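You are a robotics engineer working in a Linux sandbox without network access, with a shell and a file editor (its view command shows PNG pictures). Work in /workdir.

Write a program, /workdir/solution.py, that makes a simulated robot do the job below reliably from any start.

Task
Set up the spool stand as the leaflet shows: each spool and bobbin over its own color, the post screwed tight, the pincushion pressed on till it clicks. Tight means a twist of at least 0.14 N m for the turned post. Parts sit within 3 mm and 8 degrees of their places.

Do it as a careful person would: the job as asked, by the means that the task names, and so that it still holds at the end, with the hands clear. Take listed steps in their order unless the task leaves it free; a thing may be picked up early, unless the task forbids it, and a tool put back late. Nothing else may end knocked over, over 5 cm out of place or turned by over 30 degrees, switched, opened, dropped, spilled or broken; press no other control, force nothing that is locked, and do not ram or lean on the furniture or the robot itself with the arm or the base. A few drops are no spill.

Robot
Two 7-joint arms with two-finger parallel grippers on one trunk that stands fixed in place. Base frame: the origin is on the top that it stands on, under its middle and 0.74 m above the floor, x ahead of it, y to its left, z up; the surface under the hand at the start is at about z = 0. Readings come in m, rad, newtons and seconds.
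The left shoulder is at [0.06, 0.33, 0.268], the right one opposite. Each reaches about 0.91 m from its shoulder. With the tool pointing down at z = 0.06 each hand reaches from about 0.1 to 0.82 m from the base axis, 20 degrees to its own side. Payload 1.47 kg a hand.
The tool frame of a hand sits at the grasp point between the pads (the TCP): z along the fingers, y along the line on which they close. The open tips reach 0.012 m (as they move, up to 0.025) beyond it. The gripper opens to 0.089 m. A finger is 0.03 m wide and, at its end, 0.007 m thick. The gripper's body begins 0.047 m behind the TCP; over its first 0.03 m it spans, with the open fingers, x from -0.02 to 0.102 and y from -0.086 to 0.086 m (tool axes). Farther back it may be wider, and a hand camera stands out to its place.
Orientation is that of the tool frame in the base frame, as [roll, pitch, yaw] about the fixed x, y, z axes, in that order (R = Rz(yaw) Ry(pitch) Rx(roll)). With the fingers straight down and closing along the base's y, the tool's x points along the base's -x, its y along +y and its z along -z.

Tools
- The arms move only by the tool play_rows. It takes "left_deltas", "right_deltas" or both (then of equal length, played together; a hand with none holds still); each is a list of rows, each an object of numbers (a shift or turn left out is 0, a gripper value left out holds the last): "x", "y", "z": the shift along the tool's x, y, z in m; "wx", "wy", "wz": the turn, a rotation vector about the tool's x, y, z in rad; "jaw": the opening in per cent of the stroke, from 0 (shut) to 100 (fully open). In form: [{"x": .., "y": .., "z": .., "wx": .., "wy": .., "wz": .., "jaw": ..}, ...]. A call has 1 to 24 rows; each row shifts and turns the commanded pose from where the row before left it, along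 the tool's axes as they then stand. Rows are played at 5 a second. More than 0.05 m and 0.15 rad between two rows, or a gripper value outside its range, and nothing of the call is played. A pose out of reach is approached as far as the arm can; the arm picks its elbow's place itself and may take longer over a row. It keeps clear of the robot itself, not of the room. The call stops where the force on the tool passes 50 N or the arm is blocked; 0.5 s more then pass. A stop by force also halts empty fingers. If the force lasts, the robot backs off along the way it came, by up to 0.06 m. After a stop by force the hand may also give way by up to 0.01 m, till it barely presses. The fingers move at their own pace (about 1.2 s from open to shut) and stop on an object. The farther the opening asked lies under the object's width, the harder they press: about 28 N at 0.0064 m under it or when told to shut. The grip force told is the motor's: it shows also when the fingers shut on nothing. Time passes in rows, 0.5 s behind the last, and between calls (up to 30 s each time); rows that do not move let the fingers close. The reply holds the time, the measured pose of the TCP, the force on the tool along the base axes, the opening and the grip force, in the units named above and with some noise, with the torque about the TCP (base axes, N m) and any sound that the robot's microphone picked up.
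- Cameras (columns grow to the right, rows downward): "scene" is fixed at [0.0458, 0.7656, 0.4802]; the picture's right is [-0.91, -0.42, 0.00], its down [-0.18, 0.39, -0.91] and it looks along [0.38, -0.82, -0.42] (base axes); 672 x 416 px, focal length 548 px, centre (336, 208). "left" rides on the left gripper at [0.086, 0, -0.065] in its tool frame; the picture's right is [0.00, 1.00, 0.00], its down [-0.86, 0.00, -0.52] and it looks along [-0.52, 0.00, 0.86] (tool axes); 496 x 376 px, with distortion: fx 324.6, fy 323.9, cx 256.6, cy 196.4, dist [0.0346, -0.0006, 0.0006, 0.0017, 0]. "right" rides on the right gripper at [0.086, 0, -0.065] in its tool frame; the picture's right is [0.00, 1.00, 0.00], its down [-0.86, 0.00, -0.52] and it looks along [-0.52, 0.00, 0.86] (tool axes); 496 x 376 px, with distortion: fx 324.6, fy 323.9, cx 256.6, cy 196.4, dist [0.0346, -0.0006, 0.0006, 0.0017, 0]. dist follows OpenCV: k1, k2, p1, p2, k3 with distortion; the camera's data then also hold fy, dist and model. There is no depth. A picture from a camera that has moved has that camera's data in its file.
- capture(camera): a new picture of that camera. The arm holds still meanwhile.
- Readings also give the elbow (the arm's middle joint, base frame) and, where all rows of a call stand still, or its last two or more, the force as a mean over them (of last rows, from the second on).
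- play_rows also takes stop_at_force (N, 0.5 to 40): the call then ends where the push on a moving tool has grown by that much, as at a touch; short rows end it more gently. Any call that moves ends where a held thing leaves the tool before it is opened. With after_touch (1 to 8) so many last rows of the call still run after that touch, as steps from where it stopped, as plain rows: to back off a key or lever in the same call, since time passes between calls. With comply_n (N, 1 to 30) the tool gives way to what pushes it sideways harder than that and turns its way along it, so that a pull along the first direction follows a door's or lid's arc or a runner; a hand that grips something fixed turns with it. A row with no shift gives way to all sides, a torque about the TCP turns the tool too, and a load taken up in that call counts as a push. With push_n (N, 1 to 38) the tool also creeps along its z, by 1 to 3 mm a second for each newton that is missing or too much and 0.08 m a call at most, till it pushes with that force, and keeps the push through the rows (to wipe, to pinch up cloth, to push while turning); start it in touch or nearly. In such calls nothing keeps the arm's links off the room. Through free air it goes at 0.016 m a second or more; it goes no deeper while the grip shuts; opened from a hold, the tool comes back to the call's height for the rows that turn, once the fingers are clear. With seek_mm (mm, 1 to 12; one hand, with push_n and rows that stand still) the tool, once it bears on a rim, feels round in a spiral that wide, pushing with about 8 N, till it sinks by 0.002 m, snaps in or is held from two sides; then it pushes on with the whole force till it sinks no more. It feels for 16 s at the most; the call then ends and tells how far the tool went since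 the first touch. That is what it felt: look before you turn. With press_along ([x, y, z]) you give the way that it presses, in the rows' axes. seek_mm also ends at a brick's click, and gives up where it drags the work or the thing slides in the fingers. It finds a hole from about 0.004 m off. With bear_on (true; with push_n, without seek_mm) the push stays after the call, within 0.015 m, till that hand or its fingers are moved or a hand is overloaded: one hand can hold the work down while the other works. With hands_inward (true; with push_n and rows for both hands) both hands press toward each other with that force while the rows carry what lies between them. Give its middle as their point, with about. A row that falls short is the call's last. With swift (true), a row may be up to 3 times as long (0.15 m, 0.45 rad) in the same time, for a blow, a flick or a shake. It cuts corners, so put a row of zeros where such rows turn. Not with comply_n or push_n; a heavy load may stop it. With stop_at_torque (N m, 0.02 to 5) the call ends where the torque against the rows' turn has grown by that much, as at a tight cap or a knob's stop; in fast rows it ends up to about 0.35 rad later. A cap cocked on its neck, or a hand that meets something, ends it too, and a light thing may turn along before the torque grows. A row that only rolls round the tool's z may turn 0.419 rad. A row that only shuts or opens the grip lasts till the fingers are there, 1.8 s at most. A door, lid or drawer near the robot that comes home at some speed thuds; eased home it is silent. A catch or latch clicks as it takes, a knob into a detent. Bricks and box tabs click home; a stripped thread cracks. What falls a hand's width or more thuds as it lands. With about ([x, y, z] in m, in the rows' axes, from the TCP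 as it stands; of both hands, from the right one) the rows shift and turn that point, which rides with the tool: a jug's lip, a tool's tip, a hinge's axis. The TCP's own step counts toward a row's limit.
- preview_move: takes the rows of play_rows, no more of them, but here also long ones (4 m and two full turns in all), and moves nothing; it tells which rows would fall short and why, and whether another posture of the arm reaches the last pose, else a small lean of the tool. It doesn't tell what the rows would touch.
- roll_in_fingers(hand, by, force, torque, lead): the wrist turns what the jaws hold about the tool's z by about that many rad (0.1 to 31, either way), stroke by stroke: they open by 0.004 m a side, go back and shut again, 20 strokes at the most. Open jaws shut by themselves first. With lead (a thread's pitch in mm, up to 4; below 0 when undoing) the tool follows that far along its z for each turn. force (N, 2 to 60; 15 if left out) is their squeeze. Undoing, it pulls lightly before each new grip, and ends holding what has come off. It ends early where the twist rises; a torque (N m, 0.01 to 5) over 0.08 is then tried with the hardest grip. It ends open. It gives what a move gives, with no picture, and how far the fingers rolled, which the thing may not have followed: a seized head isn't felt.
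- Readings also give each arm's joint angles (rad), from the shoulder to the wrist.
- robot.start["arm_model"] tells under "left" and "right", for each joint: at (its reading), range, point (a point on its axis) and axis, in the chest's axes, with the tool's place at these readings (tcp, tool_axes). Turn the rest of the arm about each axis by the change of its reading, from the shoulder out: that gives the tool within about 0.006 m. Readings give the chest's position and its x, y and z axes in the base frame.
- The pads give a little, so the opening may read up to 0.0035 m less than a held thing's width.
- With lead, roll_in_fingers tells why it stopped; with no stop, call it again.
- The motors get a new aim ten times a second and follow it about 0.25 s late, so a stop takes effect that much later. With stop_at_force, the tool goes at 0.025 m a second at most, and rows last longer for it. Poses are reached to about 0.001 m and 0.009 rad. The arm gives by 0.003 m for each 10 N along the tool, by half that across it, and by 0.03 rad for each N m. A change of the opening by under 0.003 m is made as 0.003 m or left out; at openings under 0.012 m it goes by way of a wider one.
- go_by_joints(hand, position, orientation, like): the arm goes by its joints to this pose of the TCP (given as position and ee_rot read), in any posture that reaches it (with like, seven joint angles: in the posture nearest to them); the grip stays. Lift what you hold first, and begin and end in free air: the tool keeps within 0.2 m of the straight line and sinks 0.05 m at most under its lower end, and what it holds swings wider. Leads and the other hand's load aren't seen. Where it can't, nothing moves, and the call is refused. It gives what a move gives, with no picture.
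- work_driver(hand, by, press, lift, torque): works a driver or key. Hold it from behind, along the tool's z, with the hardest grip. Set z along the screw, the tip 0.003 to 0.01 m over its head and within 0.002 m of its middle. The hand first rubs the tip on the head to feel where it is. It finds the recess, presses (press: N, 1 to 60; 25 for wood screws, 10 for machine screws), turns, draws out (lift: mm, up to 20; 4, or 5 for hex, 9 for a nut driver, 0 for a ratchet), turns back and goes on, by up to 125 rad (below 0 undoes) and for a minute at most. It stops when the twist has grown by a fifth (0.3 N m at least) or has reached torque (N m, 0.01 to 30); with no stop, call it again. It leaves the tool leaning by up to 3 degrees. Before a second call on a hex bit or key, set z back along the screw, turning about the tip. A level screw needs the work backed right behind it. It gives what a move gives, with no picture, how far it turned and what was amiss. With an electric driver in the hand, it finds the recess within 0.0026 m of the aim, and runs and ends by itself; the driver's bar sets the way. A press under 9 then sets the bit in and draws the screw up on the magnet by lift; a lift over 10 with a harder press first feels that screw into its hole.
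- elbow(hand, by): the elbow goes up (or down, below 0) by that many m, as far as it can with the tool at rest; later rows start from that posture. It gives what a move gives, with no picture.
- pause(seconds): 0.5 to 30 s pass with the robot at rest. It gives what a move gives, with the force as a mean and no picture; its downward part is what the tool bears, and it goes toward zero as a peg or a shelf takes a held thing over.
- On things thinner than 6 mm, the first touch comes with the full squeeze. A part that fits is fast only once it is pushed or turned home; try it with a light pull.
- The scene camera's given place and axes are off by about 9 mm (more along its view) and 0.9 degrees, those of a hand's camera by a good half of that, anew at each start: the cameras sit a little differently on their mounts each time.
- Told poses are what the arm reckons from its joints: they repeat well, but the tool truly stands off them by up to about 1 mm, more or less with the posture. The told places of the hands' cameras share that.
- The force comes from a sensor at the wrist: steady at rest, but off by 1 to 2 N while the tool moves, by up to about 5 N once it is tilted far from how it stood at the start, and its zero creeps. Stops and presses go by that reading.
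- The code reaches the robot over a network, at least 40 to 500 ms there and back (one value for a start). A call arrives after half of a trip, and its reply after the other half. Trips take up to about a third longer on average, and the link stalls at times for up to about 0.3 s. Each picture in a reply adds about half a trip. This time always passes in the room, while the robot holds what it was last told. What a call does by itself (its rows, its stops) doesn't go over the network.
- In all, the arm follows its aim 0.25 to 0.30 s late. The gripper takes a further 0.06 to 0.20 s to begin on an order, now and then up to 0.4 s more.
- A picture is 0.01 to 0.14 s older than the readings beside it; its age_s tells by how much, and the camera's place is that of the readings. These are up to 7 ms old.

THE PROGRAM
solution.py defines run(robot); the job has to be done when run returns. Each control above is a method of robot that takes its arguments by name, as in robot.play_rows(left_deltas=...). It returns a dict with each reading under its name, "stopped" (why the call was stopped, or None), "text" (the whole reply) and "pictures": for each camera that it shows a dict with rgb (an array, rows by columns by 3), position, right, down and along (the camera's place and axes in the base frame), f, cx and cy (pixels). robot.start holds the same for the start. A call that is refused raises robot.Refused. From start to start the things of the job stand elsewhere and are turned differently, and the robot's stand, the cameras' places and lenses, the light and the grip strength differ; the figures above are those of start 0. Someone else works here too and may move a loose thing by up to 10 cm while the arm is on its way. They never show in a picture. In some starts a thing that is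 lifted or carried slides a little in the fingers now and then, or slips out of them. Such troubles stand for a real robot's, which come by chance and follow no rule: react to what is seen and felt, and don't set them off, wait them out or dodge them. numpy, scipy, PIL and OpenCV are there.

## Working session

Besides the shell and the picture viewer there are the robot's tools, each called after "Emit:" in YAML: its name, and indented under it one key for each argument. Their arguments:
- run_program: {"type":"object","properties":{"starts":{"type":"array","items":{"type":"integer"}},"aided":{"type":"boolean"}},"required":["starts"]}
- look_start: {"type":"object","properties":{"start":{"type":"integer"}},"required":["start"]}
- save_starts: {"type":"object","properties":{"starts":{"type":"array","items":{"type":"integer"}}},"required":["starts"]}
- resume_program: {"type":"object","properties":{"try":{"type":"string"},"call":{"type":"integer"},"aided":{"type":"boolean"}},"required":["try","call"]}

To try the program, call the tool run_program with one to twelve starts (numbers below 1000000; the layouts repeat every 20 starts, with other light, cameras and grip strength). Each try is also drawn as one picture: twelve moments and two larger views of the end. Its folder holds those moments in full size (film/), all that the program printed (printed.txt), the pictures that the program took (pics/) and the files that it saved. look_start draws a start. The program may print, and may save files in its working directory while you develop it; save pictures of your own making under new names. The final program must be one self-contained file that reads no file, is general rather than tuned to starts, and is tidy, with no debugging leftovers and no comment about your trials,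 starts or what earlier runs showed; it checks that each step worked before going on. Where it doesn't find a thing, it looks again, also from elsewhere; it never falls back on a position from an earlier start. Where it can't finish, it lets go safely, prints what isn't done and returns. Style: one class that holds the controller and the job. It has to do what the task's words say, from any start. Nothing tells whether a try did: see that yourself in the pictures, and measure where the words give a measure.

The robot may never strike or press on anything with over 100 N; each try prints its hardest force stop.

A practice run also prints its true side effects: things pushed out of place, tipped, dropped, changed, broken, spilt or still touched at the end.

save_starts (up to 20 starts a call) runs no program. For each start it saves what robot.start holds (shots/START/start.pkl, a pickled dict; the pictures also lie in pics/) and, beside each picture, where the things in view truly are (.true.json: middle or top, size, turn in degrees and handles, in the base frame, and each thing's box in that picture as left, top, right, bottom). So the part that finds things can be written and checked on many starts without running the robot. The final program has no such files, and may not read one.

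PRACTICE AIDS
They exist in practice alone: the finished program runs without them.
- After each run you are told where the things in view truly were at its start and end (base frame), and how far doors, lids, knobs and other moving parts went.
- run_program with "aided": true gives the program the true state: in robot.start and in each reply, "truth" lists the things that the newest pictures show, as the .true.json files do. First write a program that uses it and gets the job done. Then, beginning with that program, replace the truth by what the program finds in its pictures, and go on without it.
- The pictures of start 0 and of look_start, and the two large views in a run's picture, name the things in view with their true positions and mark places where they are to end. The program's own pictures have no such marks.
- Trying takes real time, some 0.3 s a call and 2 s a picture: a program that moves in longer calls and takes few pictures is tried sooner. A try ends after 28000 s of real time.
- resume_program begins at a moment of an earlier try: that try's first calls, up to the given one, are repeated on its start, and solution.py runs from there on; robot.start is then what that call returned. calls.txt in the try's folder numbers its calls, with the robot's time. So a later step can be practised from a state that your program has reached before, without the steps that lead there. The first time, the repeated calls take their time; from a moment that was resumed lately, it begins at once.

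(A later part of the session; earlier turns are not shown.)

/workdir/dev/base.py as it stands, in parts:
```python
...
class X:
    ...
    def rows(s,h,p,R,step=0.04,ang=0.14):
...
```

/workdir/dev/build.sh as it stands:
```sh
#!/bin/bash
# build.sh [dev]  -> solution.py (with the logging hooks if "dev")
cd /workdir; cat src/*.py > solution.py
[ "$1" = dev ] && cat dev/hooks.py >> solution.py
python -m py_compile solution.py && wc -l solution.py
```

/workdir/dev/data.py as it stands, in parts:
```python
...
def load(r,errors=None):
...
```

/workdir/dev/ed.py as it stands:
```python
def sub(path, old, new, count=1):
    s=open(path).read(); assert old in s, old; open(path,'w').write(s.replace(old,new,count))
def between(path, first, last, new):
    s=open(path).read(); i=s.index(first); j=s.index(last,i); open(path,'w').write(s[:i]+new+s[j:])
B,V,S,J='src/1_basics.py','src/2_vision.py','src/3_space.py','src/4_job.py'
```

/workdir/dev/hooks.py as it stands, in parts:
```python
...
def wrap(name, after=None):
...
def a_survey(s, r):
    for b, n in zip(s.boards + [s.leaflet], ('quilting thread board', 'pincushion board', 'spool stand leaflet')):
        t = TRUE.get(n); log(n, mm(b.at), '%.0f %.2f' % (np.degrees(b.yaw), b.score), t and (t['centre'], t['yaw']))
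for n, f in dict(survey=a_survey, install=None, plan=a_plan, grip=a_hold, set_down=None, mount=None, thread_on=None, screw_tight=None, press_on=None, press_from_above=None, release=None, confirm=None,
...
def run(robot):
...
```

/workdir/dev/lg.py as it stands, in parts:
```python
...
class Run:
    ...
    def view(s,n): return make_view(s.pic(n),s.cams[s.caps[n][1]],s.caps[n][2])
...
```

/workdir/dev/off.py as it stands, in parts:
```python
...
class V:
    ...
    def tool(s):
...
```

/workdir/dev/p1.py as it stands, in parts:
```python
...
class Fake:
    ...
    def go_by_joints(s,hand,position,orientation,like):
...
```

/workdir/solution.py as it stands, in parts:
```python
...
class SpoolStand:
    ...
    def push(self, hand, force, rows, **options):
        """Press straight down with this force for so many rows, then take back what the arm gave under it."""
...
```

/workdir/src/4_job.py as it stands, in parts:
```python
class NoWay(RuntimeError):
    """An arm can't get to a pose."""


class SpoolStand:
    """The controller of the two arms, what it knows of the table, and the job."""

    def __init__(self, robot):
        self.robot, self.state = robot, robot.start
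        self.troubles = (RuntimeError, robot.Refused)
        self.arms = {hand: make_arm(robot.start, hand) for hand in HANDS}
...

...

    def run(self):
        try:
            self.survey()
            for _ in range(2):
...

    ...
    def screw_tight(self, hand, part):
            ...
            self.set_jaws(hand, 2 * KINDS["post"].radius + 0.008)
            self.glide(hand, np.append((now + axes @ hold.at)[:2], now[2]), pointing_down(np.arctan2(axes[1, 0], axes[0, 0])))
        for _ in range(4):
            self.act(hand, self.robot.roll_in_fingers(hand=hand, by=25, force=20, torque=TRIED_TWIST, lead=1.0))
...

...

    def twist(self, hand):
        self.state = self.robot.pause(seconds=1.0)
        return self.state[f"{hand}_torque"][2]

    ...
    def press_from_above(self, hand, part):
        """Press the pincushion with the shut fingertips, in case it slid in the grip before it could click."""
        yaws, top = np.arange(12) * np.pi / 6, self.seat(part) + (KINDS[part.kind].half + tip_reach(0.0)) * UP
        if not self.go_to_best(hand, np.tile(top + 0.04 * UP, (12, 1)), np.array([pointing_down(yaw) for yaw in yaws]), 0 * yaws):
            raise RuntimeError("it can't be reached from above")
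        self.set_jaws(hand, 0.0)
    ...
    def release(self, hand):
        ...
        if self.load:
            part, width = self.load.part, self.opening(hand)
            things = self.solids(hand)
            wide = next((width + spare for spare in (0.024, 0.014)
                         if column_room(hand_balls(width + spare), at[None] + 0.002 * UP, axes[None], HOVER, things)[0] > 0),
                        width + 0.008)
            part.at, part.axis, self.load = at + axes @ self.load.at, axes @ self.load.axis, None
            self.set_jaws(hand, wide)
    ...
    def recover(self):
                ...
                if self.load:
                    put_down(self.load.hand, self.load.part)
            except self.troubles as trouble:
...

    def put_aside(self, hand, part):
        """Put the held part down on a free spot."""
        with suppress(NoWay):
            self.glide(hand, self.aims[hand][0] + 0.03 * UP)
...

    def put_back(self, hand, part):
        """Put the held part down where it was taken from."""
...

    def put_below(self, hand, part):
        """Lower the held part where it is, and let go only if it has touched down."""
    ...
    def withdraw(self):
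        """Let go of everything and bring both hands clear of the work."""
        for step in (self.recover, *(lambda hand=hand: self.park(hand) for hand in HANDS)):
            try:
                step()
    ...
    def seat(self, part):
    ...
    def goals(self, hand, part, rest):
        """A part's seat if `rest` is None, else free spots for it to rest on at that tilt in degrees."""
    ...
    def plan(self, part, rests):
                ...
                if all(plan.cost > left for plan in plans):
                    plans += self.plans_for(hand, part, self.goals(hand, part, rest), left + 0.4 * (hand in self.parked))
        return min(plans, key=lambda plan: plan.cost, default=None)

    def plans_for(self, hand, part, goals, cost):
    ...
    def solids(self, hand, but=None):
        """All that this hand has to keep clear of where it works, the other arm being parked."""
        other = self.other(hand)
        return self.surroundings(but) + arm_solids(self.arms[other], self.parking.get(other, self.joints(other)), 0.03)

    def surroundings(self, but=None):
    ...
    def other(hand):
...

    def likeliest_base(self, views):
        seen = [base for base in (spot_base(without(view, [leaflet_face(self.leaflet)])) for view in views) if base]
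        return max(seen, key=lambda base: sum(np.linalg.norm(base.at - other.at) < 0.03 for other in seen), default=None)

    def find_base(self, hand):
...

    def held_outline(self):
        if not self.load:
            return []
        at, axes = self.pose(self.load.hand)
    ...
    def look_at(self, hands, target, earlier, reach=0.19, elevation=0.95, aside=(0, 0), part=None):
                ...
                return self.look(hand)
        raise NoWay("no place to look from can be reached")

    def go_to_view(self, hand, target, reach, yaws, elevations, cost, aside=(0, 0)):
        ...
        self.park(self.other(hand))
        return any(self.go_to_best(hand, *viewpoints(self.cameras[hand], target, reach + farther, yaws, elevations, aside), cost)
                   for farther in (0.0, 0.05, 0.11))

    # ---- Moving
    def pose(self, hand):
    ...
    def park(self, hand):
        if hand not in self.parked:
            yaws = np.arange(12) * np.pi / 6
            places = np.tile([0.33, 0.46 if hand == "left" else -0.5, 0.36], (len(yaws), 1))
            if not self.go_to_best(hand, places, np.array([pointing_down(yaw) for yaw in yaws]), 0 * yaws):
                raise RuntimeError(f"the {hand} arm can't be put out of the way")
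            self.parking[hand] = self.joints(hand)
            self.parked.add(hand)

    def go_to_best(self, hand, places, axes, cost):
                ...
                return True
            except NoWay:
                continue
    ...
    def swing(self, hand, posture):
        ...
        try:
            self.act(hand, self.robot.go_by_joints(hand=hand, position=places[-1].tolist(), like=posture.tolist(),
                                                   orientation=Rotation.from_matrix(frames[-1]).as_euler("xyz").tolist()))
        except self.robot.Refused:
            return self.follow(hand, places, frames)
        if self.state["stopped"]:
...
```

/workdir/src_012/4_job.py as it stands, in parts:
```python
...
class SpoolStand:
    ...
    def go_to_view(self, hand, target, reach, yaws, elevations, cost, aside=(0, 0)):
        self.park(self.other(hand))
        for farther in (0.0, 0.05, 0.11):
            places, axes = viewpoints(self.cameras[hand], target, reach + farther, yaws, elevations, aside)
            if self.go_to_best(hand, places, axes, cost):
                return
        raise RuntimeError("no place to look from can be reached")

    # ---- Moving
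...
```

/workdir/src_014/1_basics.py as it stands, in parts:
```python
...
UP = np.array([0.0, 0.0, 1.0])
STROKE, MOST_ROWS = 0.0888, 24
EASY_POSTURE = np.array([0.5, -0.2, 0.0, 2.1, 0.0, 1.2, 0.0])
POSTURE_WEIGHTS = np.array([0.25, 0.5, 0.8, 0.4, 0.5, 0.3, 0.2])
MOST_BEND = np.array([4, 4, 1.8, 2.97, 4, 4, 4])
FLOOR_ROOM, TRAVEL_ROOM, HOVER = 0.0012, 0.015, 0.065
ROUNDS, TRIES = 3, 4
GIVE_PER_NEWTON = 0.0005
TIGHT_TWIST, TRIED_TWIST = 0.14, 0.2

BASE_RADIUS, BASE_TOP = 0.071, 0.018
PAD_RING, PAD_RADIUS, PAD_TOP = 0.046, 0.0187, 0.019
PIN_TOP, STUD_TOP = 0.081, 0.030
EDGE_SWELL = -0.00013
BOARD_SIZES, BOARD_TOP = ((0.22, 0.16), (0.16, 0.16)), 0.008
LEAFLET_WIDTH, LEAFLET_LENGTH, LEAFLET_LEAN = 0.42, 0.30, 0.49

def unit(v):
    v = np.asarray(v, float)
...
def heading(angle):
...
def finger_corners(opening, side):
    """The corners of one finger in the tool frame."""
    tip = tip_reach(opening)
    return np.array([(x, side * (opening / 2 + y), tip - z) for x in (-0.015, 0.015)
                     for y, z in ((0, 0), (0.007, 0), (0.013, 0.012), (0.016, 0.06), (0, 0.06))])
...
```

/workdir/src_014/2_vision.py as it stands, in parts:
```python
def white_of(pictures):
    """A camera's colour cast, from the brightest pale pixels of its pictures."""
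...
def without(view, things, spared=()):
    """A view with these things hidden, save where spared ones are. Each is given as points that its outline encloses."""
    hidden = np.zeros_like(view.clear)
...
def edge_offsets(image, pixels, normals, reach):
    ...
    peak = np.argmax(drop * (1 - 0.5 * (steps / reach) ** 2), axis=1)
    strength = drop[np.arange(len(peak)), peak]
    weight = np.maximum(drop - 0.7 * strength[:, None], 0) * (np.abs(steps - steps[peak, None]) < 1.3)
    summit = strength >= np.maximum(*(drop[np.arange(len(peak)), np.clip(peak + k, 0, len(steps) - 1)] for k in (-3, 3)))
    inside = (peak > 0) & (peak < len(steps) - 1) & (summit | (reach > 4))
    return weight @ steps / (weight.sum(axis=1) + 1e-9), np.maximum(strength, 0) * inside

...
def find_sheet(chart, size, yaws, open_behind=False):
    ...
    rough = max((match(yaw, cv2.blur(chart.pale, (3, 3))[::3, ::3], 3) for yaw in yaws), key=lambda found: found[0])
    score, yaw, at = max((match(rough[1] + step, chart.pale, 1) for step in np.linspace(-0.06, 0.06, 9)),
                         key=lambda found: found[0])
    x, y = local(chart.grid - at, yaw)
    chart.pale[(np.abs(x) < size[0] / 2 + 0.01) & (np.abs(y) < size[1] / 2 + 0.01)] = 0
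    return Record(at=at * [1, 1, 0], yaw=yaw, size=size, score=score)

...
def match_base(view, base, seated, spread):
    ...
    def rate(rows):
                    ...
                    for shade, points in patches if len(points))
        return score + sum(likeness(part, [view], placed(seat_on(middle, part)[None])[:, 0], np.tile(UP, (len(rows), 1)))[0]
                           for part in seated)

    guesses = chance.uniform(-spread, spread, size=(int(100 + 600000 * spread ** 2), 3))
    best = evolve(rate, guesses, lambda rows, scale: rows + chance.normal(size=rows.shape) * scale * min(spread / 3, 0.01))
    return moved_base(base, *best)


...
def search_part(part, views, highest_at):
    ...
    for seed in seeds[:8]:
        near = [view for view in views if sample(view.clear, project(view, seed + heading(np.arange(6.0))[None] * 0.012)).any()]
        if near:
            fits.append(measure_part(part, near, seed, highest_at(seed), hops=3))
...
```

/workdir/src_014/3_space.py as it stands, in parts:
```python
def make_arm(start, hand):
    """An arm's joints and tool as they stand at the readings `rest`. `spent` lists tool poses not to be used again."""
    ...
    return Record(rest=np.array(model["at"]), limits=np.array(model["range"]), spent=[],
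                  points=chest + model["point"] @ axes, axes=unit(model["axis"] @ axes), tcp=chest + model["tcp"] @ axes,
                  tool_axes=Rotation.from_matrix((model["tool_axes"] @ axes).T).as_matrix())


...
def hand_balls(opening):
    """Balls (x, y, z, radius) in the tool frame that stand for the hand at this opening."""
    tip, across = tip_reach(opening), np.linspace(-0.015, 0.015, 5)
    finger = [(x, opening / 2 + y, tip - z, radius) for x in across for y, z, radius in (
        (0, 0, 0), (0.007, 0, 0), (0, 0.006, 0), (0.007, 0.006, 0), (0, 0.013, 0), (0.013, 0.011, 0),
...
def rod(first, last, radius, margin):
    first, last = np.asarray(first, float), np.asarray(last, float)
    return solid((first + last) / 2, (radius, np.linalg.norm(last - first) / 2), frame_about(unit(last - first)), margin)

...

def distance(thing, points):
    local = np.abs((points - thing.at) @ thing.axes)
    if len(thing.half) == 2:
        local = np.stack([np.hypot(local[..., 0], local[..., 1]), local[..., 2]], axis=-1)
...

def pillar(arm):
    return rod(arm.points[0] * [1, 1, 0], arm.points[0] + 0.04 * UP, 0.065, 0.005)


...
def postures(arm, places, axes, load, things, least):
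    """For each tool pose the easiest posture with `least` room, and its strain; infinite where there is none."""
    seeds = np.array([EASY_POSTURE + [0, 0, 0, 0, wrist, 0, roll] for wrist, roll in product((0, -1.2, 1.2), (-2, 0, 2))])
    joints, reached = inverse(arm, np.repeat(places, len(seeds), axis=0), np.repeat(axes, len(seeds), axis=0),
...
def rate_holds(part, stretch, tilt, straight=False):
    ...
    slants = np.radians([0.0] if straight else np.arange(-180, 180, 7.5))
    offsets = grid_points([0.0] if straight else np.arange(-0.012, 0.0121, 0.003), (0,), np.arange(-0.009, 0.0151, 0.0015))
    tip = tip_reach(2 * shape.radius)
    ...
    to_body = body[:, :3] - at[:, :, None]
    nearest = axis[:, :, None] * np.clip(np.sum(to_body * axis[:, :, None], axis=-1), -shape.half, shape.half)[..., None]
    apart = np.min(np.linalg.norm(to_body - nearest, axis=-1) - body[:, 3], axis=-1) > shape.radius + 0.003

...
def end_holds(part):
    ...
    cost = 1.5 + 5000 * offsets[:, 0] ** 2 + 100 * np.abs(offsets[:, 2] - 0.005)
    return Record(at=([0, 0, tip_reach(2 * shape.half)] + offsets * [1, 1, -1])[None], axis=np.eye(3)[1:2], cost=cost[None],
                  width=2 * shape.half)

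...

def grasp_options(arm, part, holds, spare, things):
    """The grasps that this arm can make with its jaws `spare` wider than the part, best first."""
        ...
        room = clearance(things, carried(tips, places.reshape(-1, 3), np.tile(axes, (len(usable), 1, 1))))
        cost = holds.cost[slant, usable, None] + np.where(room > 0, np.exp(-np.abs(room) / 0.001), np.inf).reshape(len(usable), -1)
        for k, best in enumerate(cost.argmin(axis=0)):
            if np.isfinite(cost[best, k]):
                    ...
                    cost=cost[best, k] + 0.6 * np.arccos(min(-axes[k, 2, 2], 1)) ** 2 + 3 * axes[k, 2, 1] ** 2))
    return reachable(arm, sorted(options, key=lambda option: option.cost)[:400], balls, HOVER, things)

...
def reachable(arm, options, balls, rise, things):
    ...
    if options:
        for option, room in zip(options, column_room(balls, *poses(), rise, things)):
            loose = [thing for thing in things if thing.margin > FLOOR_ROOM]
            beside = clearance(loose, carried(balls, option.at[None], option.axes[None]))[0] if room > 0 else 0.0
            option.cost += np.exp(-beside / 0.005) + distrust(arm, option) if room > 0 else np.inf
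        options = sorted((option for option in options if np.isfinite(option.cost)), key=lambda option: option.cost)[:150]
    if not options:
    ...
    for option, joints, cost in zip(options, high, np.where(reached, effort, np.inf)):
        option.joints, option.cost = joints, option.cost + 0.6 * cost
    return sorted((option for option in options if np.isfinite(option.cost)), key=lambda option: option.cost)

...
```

```bash
cd /workdir; python - <<'E'
exec(open('dev/ed.py').read())
sub(B,'BASE_RADIUS, BASE_TOP = 0.071, 0.018\n','BASE_RADIUS = 0.071\n')
sub(B,'''STROKE, MOST_ROWS = 0.0888, 24
EASY_POSTURE = np.array([0.5, -0.2, 0.0, 2.1, 0.0, 1.2, 0.0])
POSTURE_WEIGHTS = np.array([0.25, 0.5, 0.8, 0.4, 0.5, 0.3, 0.2])
MOST_BEND = np.array([4, 4, 1.8, 2.97, 4, 4, 4])
FLOOR_ROOM, TRAVEL_ROOM, HOVER = 0.0012, 0.015, 0.065
ROUNDS, TRIES = 3, 4
GIVE_PER_NEWTON = 0.0005
TIGHT_TWIST, TRIED_TWIST = 0.14, 0.2

BASE_RADIUS = 0.071
PAD_RING, PAD_RADIUS, PAD_TOP = 0.046, 0.0187, 0.019
PIN_TOP, STUD_TOP = 0.081, 0.030
EDGE_SWELL = -0.00013
''','''
# The robot, and the postures that its arms keep to.
STROKE, MOST_ROWS, GIVE_PER_NEWTON = 0.0888, 24, 0.0005
EASY_POSTURE = np.array([0.5, -0.2, 0.0, 2.1, 0.0, 1.2, 0.0])
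POSTURE_WEIGHTS = np.array([0.25, 0.5, 0.8, 0.4, 0.5, 0.3, 0.2])
MOST_BEND = np.array([4, 4, 1.8, 2.97, 4, 4, 4])

# The room kept to flat surfaces and while travelling, and the height from which a part is approached.
FLOOR_ROOM, TRAVEL_ROOM, HOVER = 0.0012, 0.015, 0.065
# How often a step is gone through, and how often a part is tried each time.
ROUNDS, TRIES = 3, 4
# In N m: the twist that counts as tight, and the one that the post is screwed to.
TIGHT_TWIST, TRIED_TWIST = 0.14, 0.2

# The sizes of the base, the boards and the leaflet. In a picture a pad's radius looks EDGE_SWELL larger.
BASE_RADIUS, PIN_TOP, STUD_TOP = 0.071, 0.081, 0.030
PAD_RING, PAD_RADIUS, PAD_TOP, EDGE_SWELL = 0.046, 0.0187, 0.019, -0.00013
''')
sub(B,'''def unit(v):''','''# ---- Geometry and the shapes of the parts


def unit(v):''')
sub(V,'''def white_of(''','''# ---- Finding things in pictures


def white_of(''')
sub(S,'''def make_arm(''','''# ---- Arm postures, free ways and grasps


def make_arm(''')
sub(V,'''    """A view with these things hidden, save where spared ones are. Each is given as points that its outline encloses."""''',
 '''    """A view with these things hidden, save where spared ones are. Each is given as points all over it."""''')
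sub(V,'''    strength = drop[np.arange(len(peak)), peak]
    weight = np.maximum(drop - 0.7 * strength[:, None], 0) * (np.abs(steps - steps[peak, None]) < 1.3)
    summit = strength >= np.maximum(*(drop[np.arange(len(peak)), np.clip(peak + k, 0, len(steps) - 1)] for k in (-3, 3)))
    inside = (peak > 0) & (peak < len(steps) - 1) & (summit | (reach > 4))
''','''    before, strength, after = (drop[np.arange(len(peak)), np.clip(peak + k, 0, len(steps) - 1)] for k in (-3, 0, 3))
    weight = np.maximum(drop - 0.7 * strength[:, None], 0) * (np.abs(steps - steps[peak, None]) < 1.3)
    inside = (peak > 0) & (peak < len(steps) - 1) & ((strength >= np.maximum(before, after)) | (reach > 4))
''')
sub(V,'''        return score + sum(likeness(part, [view], placed(seat_on(middle, part)[None])[:, 0], np.tile(UP, (len(rows), 1)))[0]
                           for part in seated)

    guesses = chance.uniform(-spread, spread, size=(int(100 + 600000 * spread ** 2), 3))
    best = evolve(rate, guesses, lambda rows, scale: rows + chance.normal(size=rows.shape) * scale * min(spread / 3, 0.01))
    return moved_base(base, *best)
''','''        upright = np.tile(UP, (len(rows), 1))
        return score + sum(likeness(part, [view], placed(seat_on(middle, part)[None])[:, 0], upright)[0]
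                           for part in seated)

    def vary(rows, scale):
        return rows + chance.normal(size=rows.shape) * scale * min(spread / 3, 0.01)

    guesses = chance.uniform(-spread, spread, size=(int(100 + 600000 * spread ** 2), 3))
    return moved_base(base, *evolve(rate, guesses, vary))
''')
sub(V,'''        near = [view for view in views if sample(view.clear, project(view, seed + heading(np.arange(6.0))[None] * 0.012)).any()]
''','''        round_it = seed + 0.012 * heading(np.arange(6.0))[None]
        near = [view for view in views if sample(view.clear, project(view, round_it)).any()]
''')
sub(V,'''    score, yaw, at = max((match(rough[1] + step, chart.pale, 1) for step in np.linspace(-0.06, 0.06, 9)),
                         key=lambda found: found[0])''','''    _, yaw, at = max((match(rough[1] + step, chart.pale, 1) for step in np.linspace(-0.06, 0.06, 9)),
                     key=lambda found: found[0])''')
sub(V,'yaw=yaw, size=size, score=score)','yaw=yaw, size=size)')
sub(S,'''                  points=chest + model["point"] @ axes, axes=unit(model["axis"] @ axes), tcp=chest + model["tcp"] @ axes,
                  tool_axes=Rotation.from_matrix((model["tool_axes"] @ axes).T).as_matrix())''',
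'''                  points=chest + model["point"] @ axes, axes=unit(model["axis"] @ axes),
                  tcp=chest + model["tcp"] @ axes,
                  tool_axes=Rotation.from_matrix((model["tool_axes"] @ axes).T).as_matrix())''')
sub(S,'''    tip, across = tip_reach(opening), np.linspace(-0.015, 0.015, 5)
    finger = [(x, opening / 2 + y, tip - z, radius) for x in across for y, z, radius in (''','''    tip = tip_reach(opening)
    finger = [(x, opening / 2 + y, tip - z, radius) for x in np.linspace(-0.015, 0.015, 5) for y, z, radius in (''')
sub(S,'''    first, last = np.asarray(first, float), np.asarray(last, float)
    return solid((first + last) / 2, (radius, np.linalg.norm(last - first) / 2), frame_about(unit(last - first)), margin)''',
'''    """A cylinder between two points."""
    half = np.subtract(last, first) / 2
    return solid(first + half, (radius, np.linalg.norm(half)), frame_about(unit(half)), margin)''')
sub(S,'''def distance(thing, points):
''','''def distance(thing, points):
    """How far these points lie outside of a solid and its margin."""
''')
sub(S,'''def pillar(arm):
''','''def pillar(arm):
    """The column that an arm stands on."""
''')
sub(S,'''    seeds = np.array([EASY_POSTURE + [0, 0, 0, 0, wrist, 0, roll] for wrist, roll in product((0, -1.2, 1.2), (-2, 0, 2))])''',
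'''    seeds = EASY_POSTURE + [[0, 0, 0, 0, wrist, 0, roll] for wrist, roll in product((0, -1.2, 1.2), (-2, 0, 2))]''')
sub(S,'''    offsets = grid_points([0.0] if straight else np.arange(-0.012, 0.0121, 0.003), (0,), np.arange(-0.009, 0.0151, 0.0015))''',
'''    sideways = [0.0] if straight else np.arange(-0.012, 0.0121, 0.003)
    offsets = grid_points(sideways, (0,), np.arange(-0.009, 0.0151, 0.0015))''')
sub(S,'''    nearest = axis[:, :, None] * np.clip(np.sum(to_body * axis[:, :, None], axis=-1), -shape.half, shape.half)[..., None]
''','''    along = np.sum(to_body * axis[:, :, None], axis=-1, keepdims=True)
    nearest = axis[:, :, None] * np.clip(along, -shape.half, shape.half)
''')
sub(S,'''    return Record(at=([0, 0, tip_reach(2 * shape.half)] + offsets * [1, 1, -1])[None], axis=np.eye(3)[1:2], cost=cost[None],
                  width=2 * shape.half)''','''    at = [0, 0, tip_reach(2 * shape.half)] + offsets * [1, 1, -1]
    return Record(at=at[None], axis=np.eye(3)[1:2], cost=cost[None], width=2 * shape.half)''')
sub(S,'''        cost = holds.cost[slant, usable, None] + np.where(room > 0, np.exp(-np.abs(room) / 0.001), np.inf).reshape(len(usable), -1)
''','''        tightness = np.where(room > 0, np.exp(-np.abs(room) / 0.001), np.inf)
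        cost = holds.cost[slant, usable, None] + tightness.reshape(len(usable), -1)
''')
sub(S,'''def grasp_options(''','''def cheapest(options):
    """The options that are possible at all, best first."""
    return sorted((option for option in options if np.isfinite(option.cost)), key=lambda option: option.cost)


def grasp_options(''')
sub(S,'reachable(arm, sorted(options, key=lambda option: option.cost)[:400], balls','reachable(arm, cheapest(options)[:400], balls')
sub(S,'''        for option, room in zip(options, column_room(balls, *poses(), rise, things)):
            loose = [thing for thing in things if thing.margin > FLOOR_ROOM]
''','''        loose = [thing for thing in things if thing.margin > FLOOR_ROOM]
        for option, room in zip(options, column_room(balls, *poses(), rise, things)):
''')
sub(S,'options = sorted((option for option in options if np.isfinite(option.cost)), key=lambda option: option.cost)[:150]','options = cheapest(options)[:150]')
sub(S,'''        option.joints, option.cost = joints, option.cost + 0.6 * cost
    return sorted((option for option in options if np.isfinite(option.cost)), key=lambda option: option.cost)''','''        option.joints, option.cost = joints, option.cost + 0.6 * cost
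    return cheapest(options)''')

sub(J,'''class NoWay(RuntimeError):
    """An arm can't get to a pose."""


class SpoolStand:
    """The controller of the two arms, what it knows of the table, and the job."""
''','''class SpoolStand:
    """The controller of the two arms, what it knows of the table, and the job."""

    class NoWay(RuntimeError):
        """An arm can't get to a pose."""
''')
s=open(J).read().replace('suppress(NoWay)','suppress(self.NoWay)').replace('raise NoWay','raise self.NoWay').replace('except NoWay','except self.NoWay'); open(J,'w').write(s)
sub(J,'(RuntimeError, robot.Refused)','(RuntimeError, ValueError, cv2.error, robot.Refused)')
sub(J,'''    def run(self):
''','''    def run(self):
        """Go through the leaflet's steps, and once more for whatever the last look finds amiss."""
''')
sub(J,'''            self.glide(hand, np.append((now + axes @ hold.at)[:2], now[2]), pointing_down(np.arctan2(axes[1, 0], axes[0, 0])))
''','''            over_it = np.append((now + axes @ hold.at)[:2], now[2])
            self.glide(hand, over_it, pointing_down(np.arctan2(axes[1, 0], axes[0, 0])))
''')
sub(J,'''    def twist(self, hand):
''','''    def twist(self, hand):
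        """The steady torque about the upright at the tool."""
''')
sub(J,'''        yaws, top = np.arange(12) * np.pi / 6, self.seat(part) + (KINDS[part.kind].half + tip_reach(0.0)) * UP
        if not self.go_to_best(hand, np.tile(top + 0.04 * UP, (12, 1)), np.array([pointing_down(yaw) for yaw in yaws]), 0 * yaws):
''','''        top = self.seat(part) + (KINDS[part.kind].half + tip_reach(0.0)) * UP
        if not self.go_pointing_down(hand, top + 0.04 * UP):
''')
sub(J,'''        if hand not in self.parked:
            yaws = np.arange(12) * np.pi / 6
            places = np.tile([0.33, 0.46 if hand == "left" else -0.5, 0.36], (len(yaws), 1))
            if not self.go_to_best(hand, places, np.array([pointing_down(yaw) for yaw in yaws]), 0 * yaws):
                raise RuntimeError(f"the {hand} arm can't be put out of the way")
            self.parking[hand] = self.joints(hand)
            self.parked.add(hand)
''','''        """Bring a hand up and to its own side, clear of the work and of the other arm."""
        if hand not in self.parked:
            if not self.go_pointing_down(hand, [0.33, 0.46 if hand == "left" else -0.5, 0.36]):
                raise RuntimeError(f"the {hand} arm can't be put out of the way")
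            self.parking[hand] = self.joints(hand)
            self.parked.add(hand)

    def go_pointing_down(self, hand, place):
        """Go to a place with the fingers straight down, turned any way. Tells whether that could be done."""
        axes = np.array([pointing_down(yaw) for yaw in np.arange(12) * np.pi / 6])
        return self.go_to_best(hand, np.tile(place, (len(axes), 1)), axes, 0.0)
''')
sub(J,'''            part, width = self.load.part, self.opening(hand)
            things = self.solids(hand)
            wide = next((width + spare for spare in (0.024, 0.014)
                         if column_room(hand_balls(width + spare), at[None] + 0.002 * UP, axes[None], HOVER, things)[0] > 0),
                        width + 0.008)
''','''            part, width, things = self.load.part, self.opening(hand), self.solids(hand)
            roomy = (wide for wide in (width + 0.024, width + 0.014)
                     if column_room(hand_balls(wide), at[None] + 0.002 * UP, axes[None], HOVER, things)[0] > 0)
            wide = next(roomy, width + 0.008)
''')
sub(J,'''                    plans += self.plans_for(hand, part, self.goals(hand, part, rest), left + 0.4 * (hand in self.parked))
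''','''                    goals = self.goals(hand, part, rest)
                    plans += self.plans_for(hand, part, goals, left + 0.4 * (hand in self.parked))
''')
sub(J,'''    def likeliest_base(self, views):
''','''    def likeliest_base(self, views):
        """The sighting of the base that most of these views agree on, or None."""
''')
sub(J,'''        return max(seen, key=lambda base: sum(np.linalg.norm(base.at - other.at) < 0.03 for other in seen), default=None)
''','''        return max(seen, default=None,
                   key=lambda base: sum(np.linalg.norm(base.at - other.at) < 0.03 for other in seen))
''')
sub(J,'''        return any(self.go_to_best(hand, *viewpoints(self.cameras[hand], target, reach + farther, yaws, elevations, aside), cost)
                   for farther in (0.0, 0.05, 0.11))
''','''        for farther in (0.0, 0.05, 0.11):
            places, axes = viewpoints(self.cameras[hand], target, reach + farther, yaws, elevations, aside)
            if self.go_to_best(hand, places, axes, cost):
                return True
        return False
''')
sub(J,'''        other = self.other(hand)
        return self.surroundings() + arm_solids(self.arms[other], self.joints(other), 0.0) + [solid((0, 0, 0), (2, 2, 0.055))]
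''','''        other, slab = self.other(hand), solid((0, 0, 0), (2, 2, 0.055))
        return self.surroundings() + arm_solids(self.arms[other], self.joints(other), 0.0) + [slab]
''')
sub(J,'''        try:
            self.act(hand, self.robot.go_by_joints(hand=hand, position=places[-1].tolist(), like=posture.tolist(),
                                                   orientation=Rotation.from_matrix(frames[-1]).as_euler("xyz").tolist()))
''','''        orientation = Rotation.from_matrix(frames[-1]).as_euler("xyz")
        try:
            self.act(hand, self.robot.go_by_joints(hand=hand, position=places[-1].tolist(),
                                                   orientation=orientation.tolist(), like=posture.tolist()))
''')
sub(J,'put_down(self.load.hand, self.load.part)','put_down(self.load.hand)')
sub(J,'''    def put_aside(self, hand, part):
        """Put the held part down on a free spot."""
''','''    def put_aside(self, hand):
        """Put the held part down on a free spot."""
        part = self.load.part
''')
sub(J,'def put_back(self, hand, part)','def put_back(self, hand)')
sub(J,'def put_below(self, hand, part)','def put_below(self, hand)')
sub(J,'''        for step in (self.recover, *(lambda hand=hand: self.park(hand) for hand in HANDS)):
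''','''        for step in (self.recover, lambda: self.park("left"), lambda: self.park("right")):
''')
sub(J,'''    def held_outline(self):
''','''    def held_outline(self):
        """The surface of the held part, as a list of things to hide in a view."""
''')
sub('dev/hooks.py',"'%.0f %.2f' % (np.degrees(b.yaw), b.score)","'%.0f' % np.degrees(b.yaw)")
E
bash dev/build.sh; python dev/lint.py | grep -v '^no doc'; (time python dev/p1.py "[4,13]" 1) 2>&1 | tail -40
```

```text
1987 solution.py
unused func run
unused field profile 143
unused field profile 150
unused field profile 155
unused field profile 160
== layout 4
   post          tilt  85 r cost 4.3+0.6 lean 18->75 open 39 hold [24. 13.] drop 0 rest [ 0.33 -0.16  0.06] 0 3s
The post is in place.
The red spool is in place.
The yellow spool is in place.
The blue spool is in place.
The red bobbin is in place.
The yellow bobbin is in place.
The blue bobbin is in place.
   pincushion    tilt 180 r cost 1.5+0.2 lean 52->32 open 64 hold [-1. 10.] drop 0 rest [ 0.37 -0.34  0.03] 95 7s
   pincushion    tilt  95 r cost 1.7+0.1 lean 50->45 open 64 hold [ 4. 16.] drop 0 rest [ 0.37 -0.32  0.02] 0 1s
The pincushion is in place.
The spool stand is set up.
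   calls 195 time 62
== layout 13
The post is in place.
The red spool is in place.
The yellow spool is in place.
The blue spool is in place.
The red bobbin is in place.
The yellow bobbin is in place.
The blue bobbin is in place.
   pincushion    tilt  76 r cost 1.0+0.3 lean 46->30 open 64 hold [ 3. 17.] drop 0 rest [ 0.33 -0.2   0.03] 0 2s
The pincushion is in place.
The spool stand is set up.
   calls 170 time 47

real	1m50.198s
user	1m44.916s
sys	0m2.525s
```

```bash
cd /workdir; bash dev/build.sh dev; cat >> solution.py <<'E'

# ---- forced fallbacks (test only)
ONCE = {'red spool': 1, 'yellow bobbin': 2, 'press': 1}; BLOCK = [0]
_carry, _aside, _back, _press = SpoolStand.carry, SpoolStand.put_aside, SpoolStand.put_back, SpoolStand.press_on
def carry(s, h, p):
    v = _carry(s, h, p); k = ONCE.pop(s.load.part.name, 0)
    if k: BLOCK[0] = k; raise RuntimeError('forced test trouble')
    return v
def aside(s, h):
    if BLOCK[0]: raise RuntimeError('forced no aside')
    return _aside(s, h)
def back(s, h):
    if BLOCK[0] == 2: raise RuntimeError('forced no back')
    return _back(s, h)
_rec = SpoolStand.recover
def rec(s):
    try: _rec(s)
    finally: BLOCK[0] = 0
def press(s, h):
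    if ONCE.pop('press', 0): return s.push(h, 6, rows=4)
    _press(s, h)
SpoolStand.carry, SpoolStand.put_aside, SpoolStand.put_back, SpoolStand.press_on, SpoolStand.recover = carry, aside, back, press, rec
wrap('put_back'); wrap('put_below')
E
python -m py_compile solution.py
```

```text
2074 solution.py
```

Emit:
run_program:
  starts: [100,107]

```text
start 100: the program ran to its end; ended at 918 s after 379 calls; force stops 0; side effects: none; picture: runs/017_start100/film.png
truly, at the start (base frame, m): spool stand base middle [0.361, -0.016, 0.041], turned -109.0 degrees; red quilting spool middle [0.215, 0.131, 0.015], turned 87.0 degrees; red bobbin middle [0.416, 0.281, 0.011], turned -82.0 degrees; yellow quilting spool middle [0.335, 0.244, 0.029], turned 100.0 degrees; yellow bobbin middle [0.256, 0.289, 0.014], turned 84.0 degrees; blue quilting spool middle [0.44, 0.216, 0.015], turned 95.0 degrees; blue bobbin middle [0.244, 0.199, 0.011], turned 105.0 degrees; turned post middle [0.374, -0.225, 0.02], turned 114.0 degrees; tomato pincushion middle [0.288, -0.229, 0.032], turned -105.0 degrees; spool stand leaflet middle [0.602, 0.014, 0.133], turned -96.0 degrees; pincushion board middle [0.32, -0.218, 0.004], turned -84.0 degrees; quilting thread board middle [0.33, 0.21, 0.004], turned -90.0 degrees
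truly, at the end (base frame, m): spool stand base middle [0.361, -0.016, 0.041], turned -109.0 degrees; red quilting spool middle [0.351, 0.03, 0.04], turned 0.0 degrees; red bobbin middle [0.352, 0.029, 0.067], turned -118.0 degrees; yellow quilting spool middle [0.326, -0.047, 0.04], turned -5.0 degrees; yellow bobbin middle [0.327, -0.046, 0.067], turned 57.0 degrees; blue quilting spool middle [0.404, -0.031, 0.04], turned 16.0 degrees; blue bobbin middle [0.405, -0.03, 0.067], turned -26.0 degrees; turned post middle [0.361, -0.016, 0.068], turned -128.0 degrees; tomato pincushion middle [0.361, -0.016, 0.131], turned -78.0 degrees; quilting thread board middle [0.33, 0.21, 0.004], turned -90.0 degrees
The post: it has slipped out of the fingers
The post is in place.
The red spool: forced test trouble
While putting it down: forced no aside
The red spool is in place.
The yellow spool is in place.
The blue spool is in place.
The red bobbin is in place.
The yellow bobbin: forced test trouble
While putting it down: forced no aside
While putting it down: forced no back
While putting it down: forced no aside
The yellow bobbin is in place.
The blue bobbin: it has slid too far in the fingers
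The blue bobbin is in place.
The pincushion is in place.
The spool stand is set up.

start 107: the program ran to its end; ended at 898 s after 332 calls; force stops 0; side effects: none; picture: runs/017_start107/film.png
truly, at the start (base frame, m): spool stand base middle [0.262, 0.039, 0.041], turned 165.0 degrees; red quilting spool middle [0.341, 0.168, 0.029], turned -169.0 degrees; red bobbin middle [0.204, 0.226, 0.014], turned 148.0 degrees; yellow quilting spool middle [0.341, 0.338, 0.029], turned -25.0 degrees; yellow bobbin middle [0.204, 0.157, 0.014], turned 155.0 degrees; blue quilting spool middle [0.39, 0.203, 0.015], turned -96.0 degrees; blue bobbin middle [0.225, 0.376, 0.011], turned 17.0 degrees; turned post middle [0.313, -0.236, 0.019], turned 1.0 degrees; tomato pincushion middle [0.335, -0.106, 0.032], turned 39.0 degrees; spool stand leaflet middle [0.56, 0.1, 0.133], turned -90.0 degrees; quilting thread board middle [0.28, 0.26, 0.004], turned -90.0 degrees; pincushion board middle [0.272, -0.151, 0.004], turned -93.0 degrees
truly, at the end (base frame, m): spool stand base middle [0.262, 0.039, 0.041], turned 165.0 degrees; red quilting spool middle [0.307, 0.052, 0.04], turned -152.0 degrees; red bobbin middle [0.307, 0.051, 0.067], turned 121.0 degrees; yellow quilting spool middle [0.229, 0.071, 0.04], turned -75.0 degrees; yellow bobbin middle [0.23, 0.072, 0.067], turned -163.0 degrees; blue quilting spool middle [0.25, -0.006, 0.04], turned 118.0 degrees; blue bobbin middle [0.25, -0.005, 0.067], turned -178.0 degrees; turned post middle [0.262, 0.039, 0.068], turned -104.0 degrees; tomato pincushion middle [0.262, 0.039, 0.131], turned 65.0 degrees; quilting thread board middle [0.279, 0.26, 0.004], turned -90.0 degrees
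The post is in place.
The red spool: forced test trouble
While putting it down: forced no aside
The red spool is in place.
The yellow spool is in place.
The blue spool is in place.
The red bobbin is in place.
The yellow bobbin: forced test trouble
While putting it down: forced no aside
While putting it down: forced no back
While putting it down: forced no aside
The yellow bobbin is in place.
The blue bobbin is in place.
The pincushion is in place.
The spool stand is set up.
```

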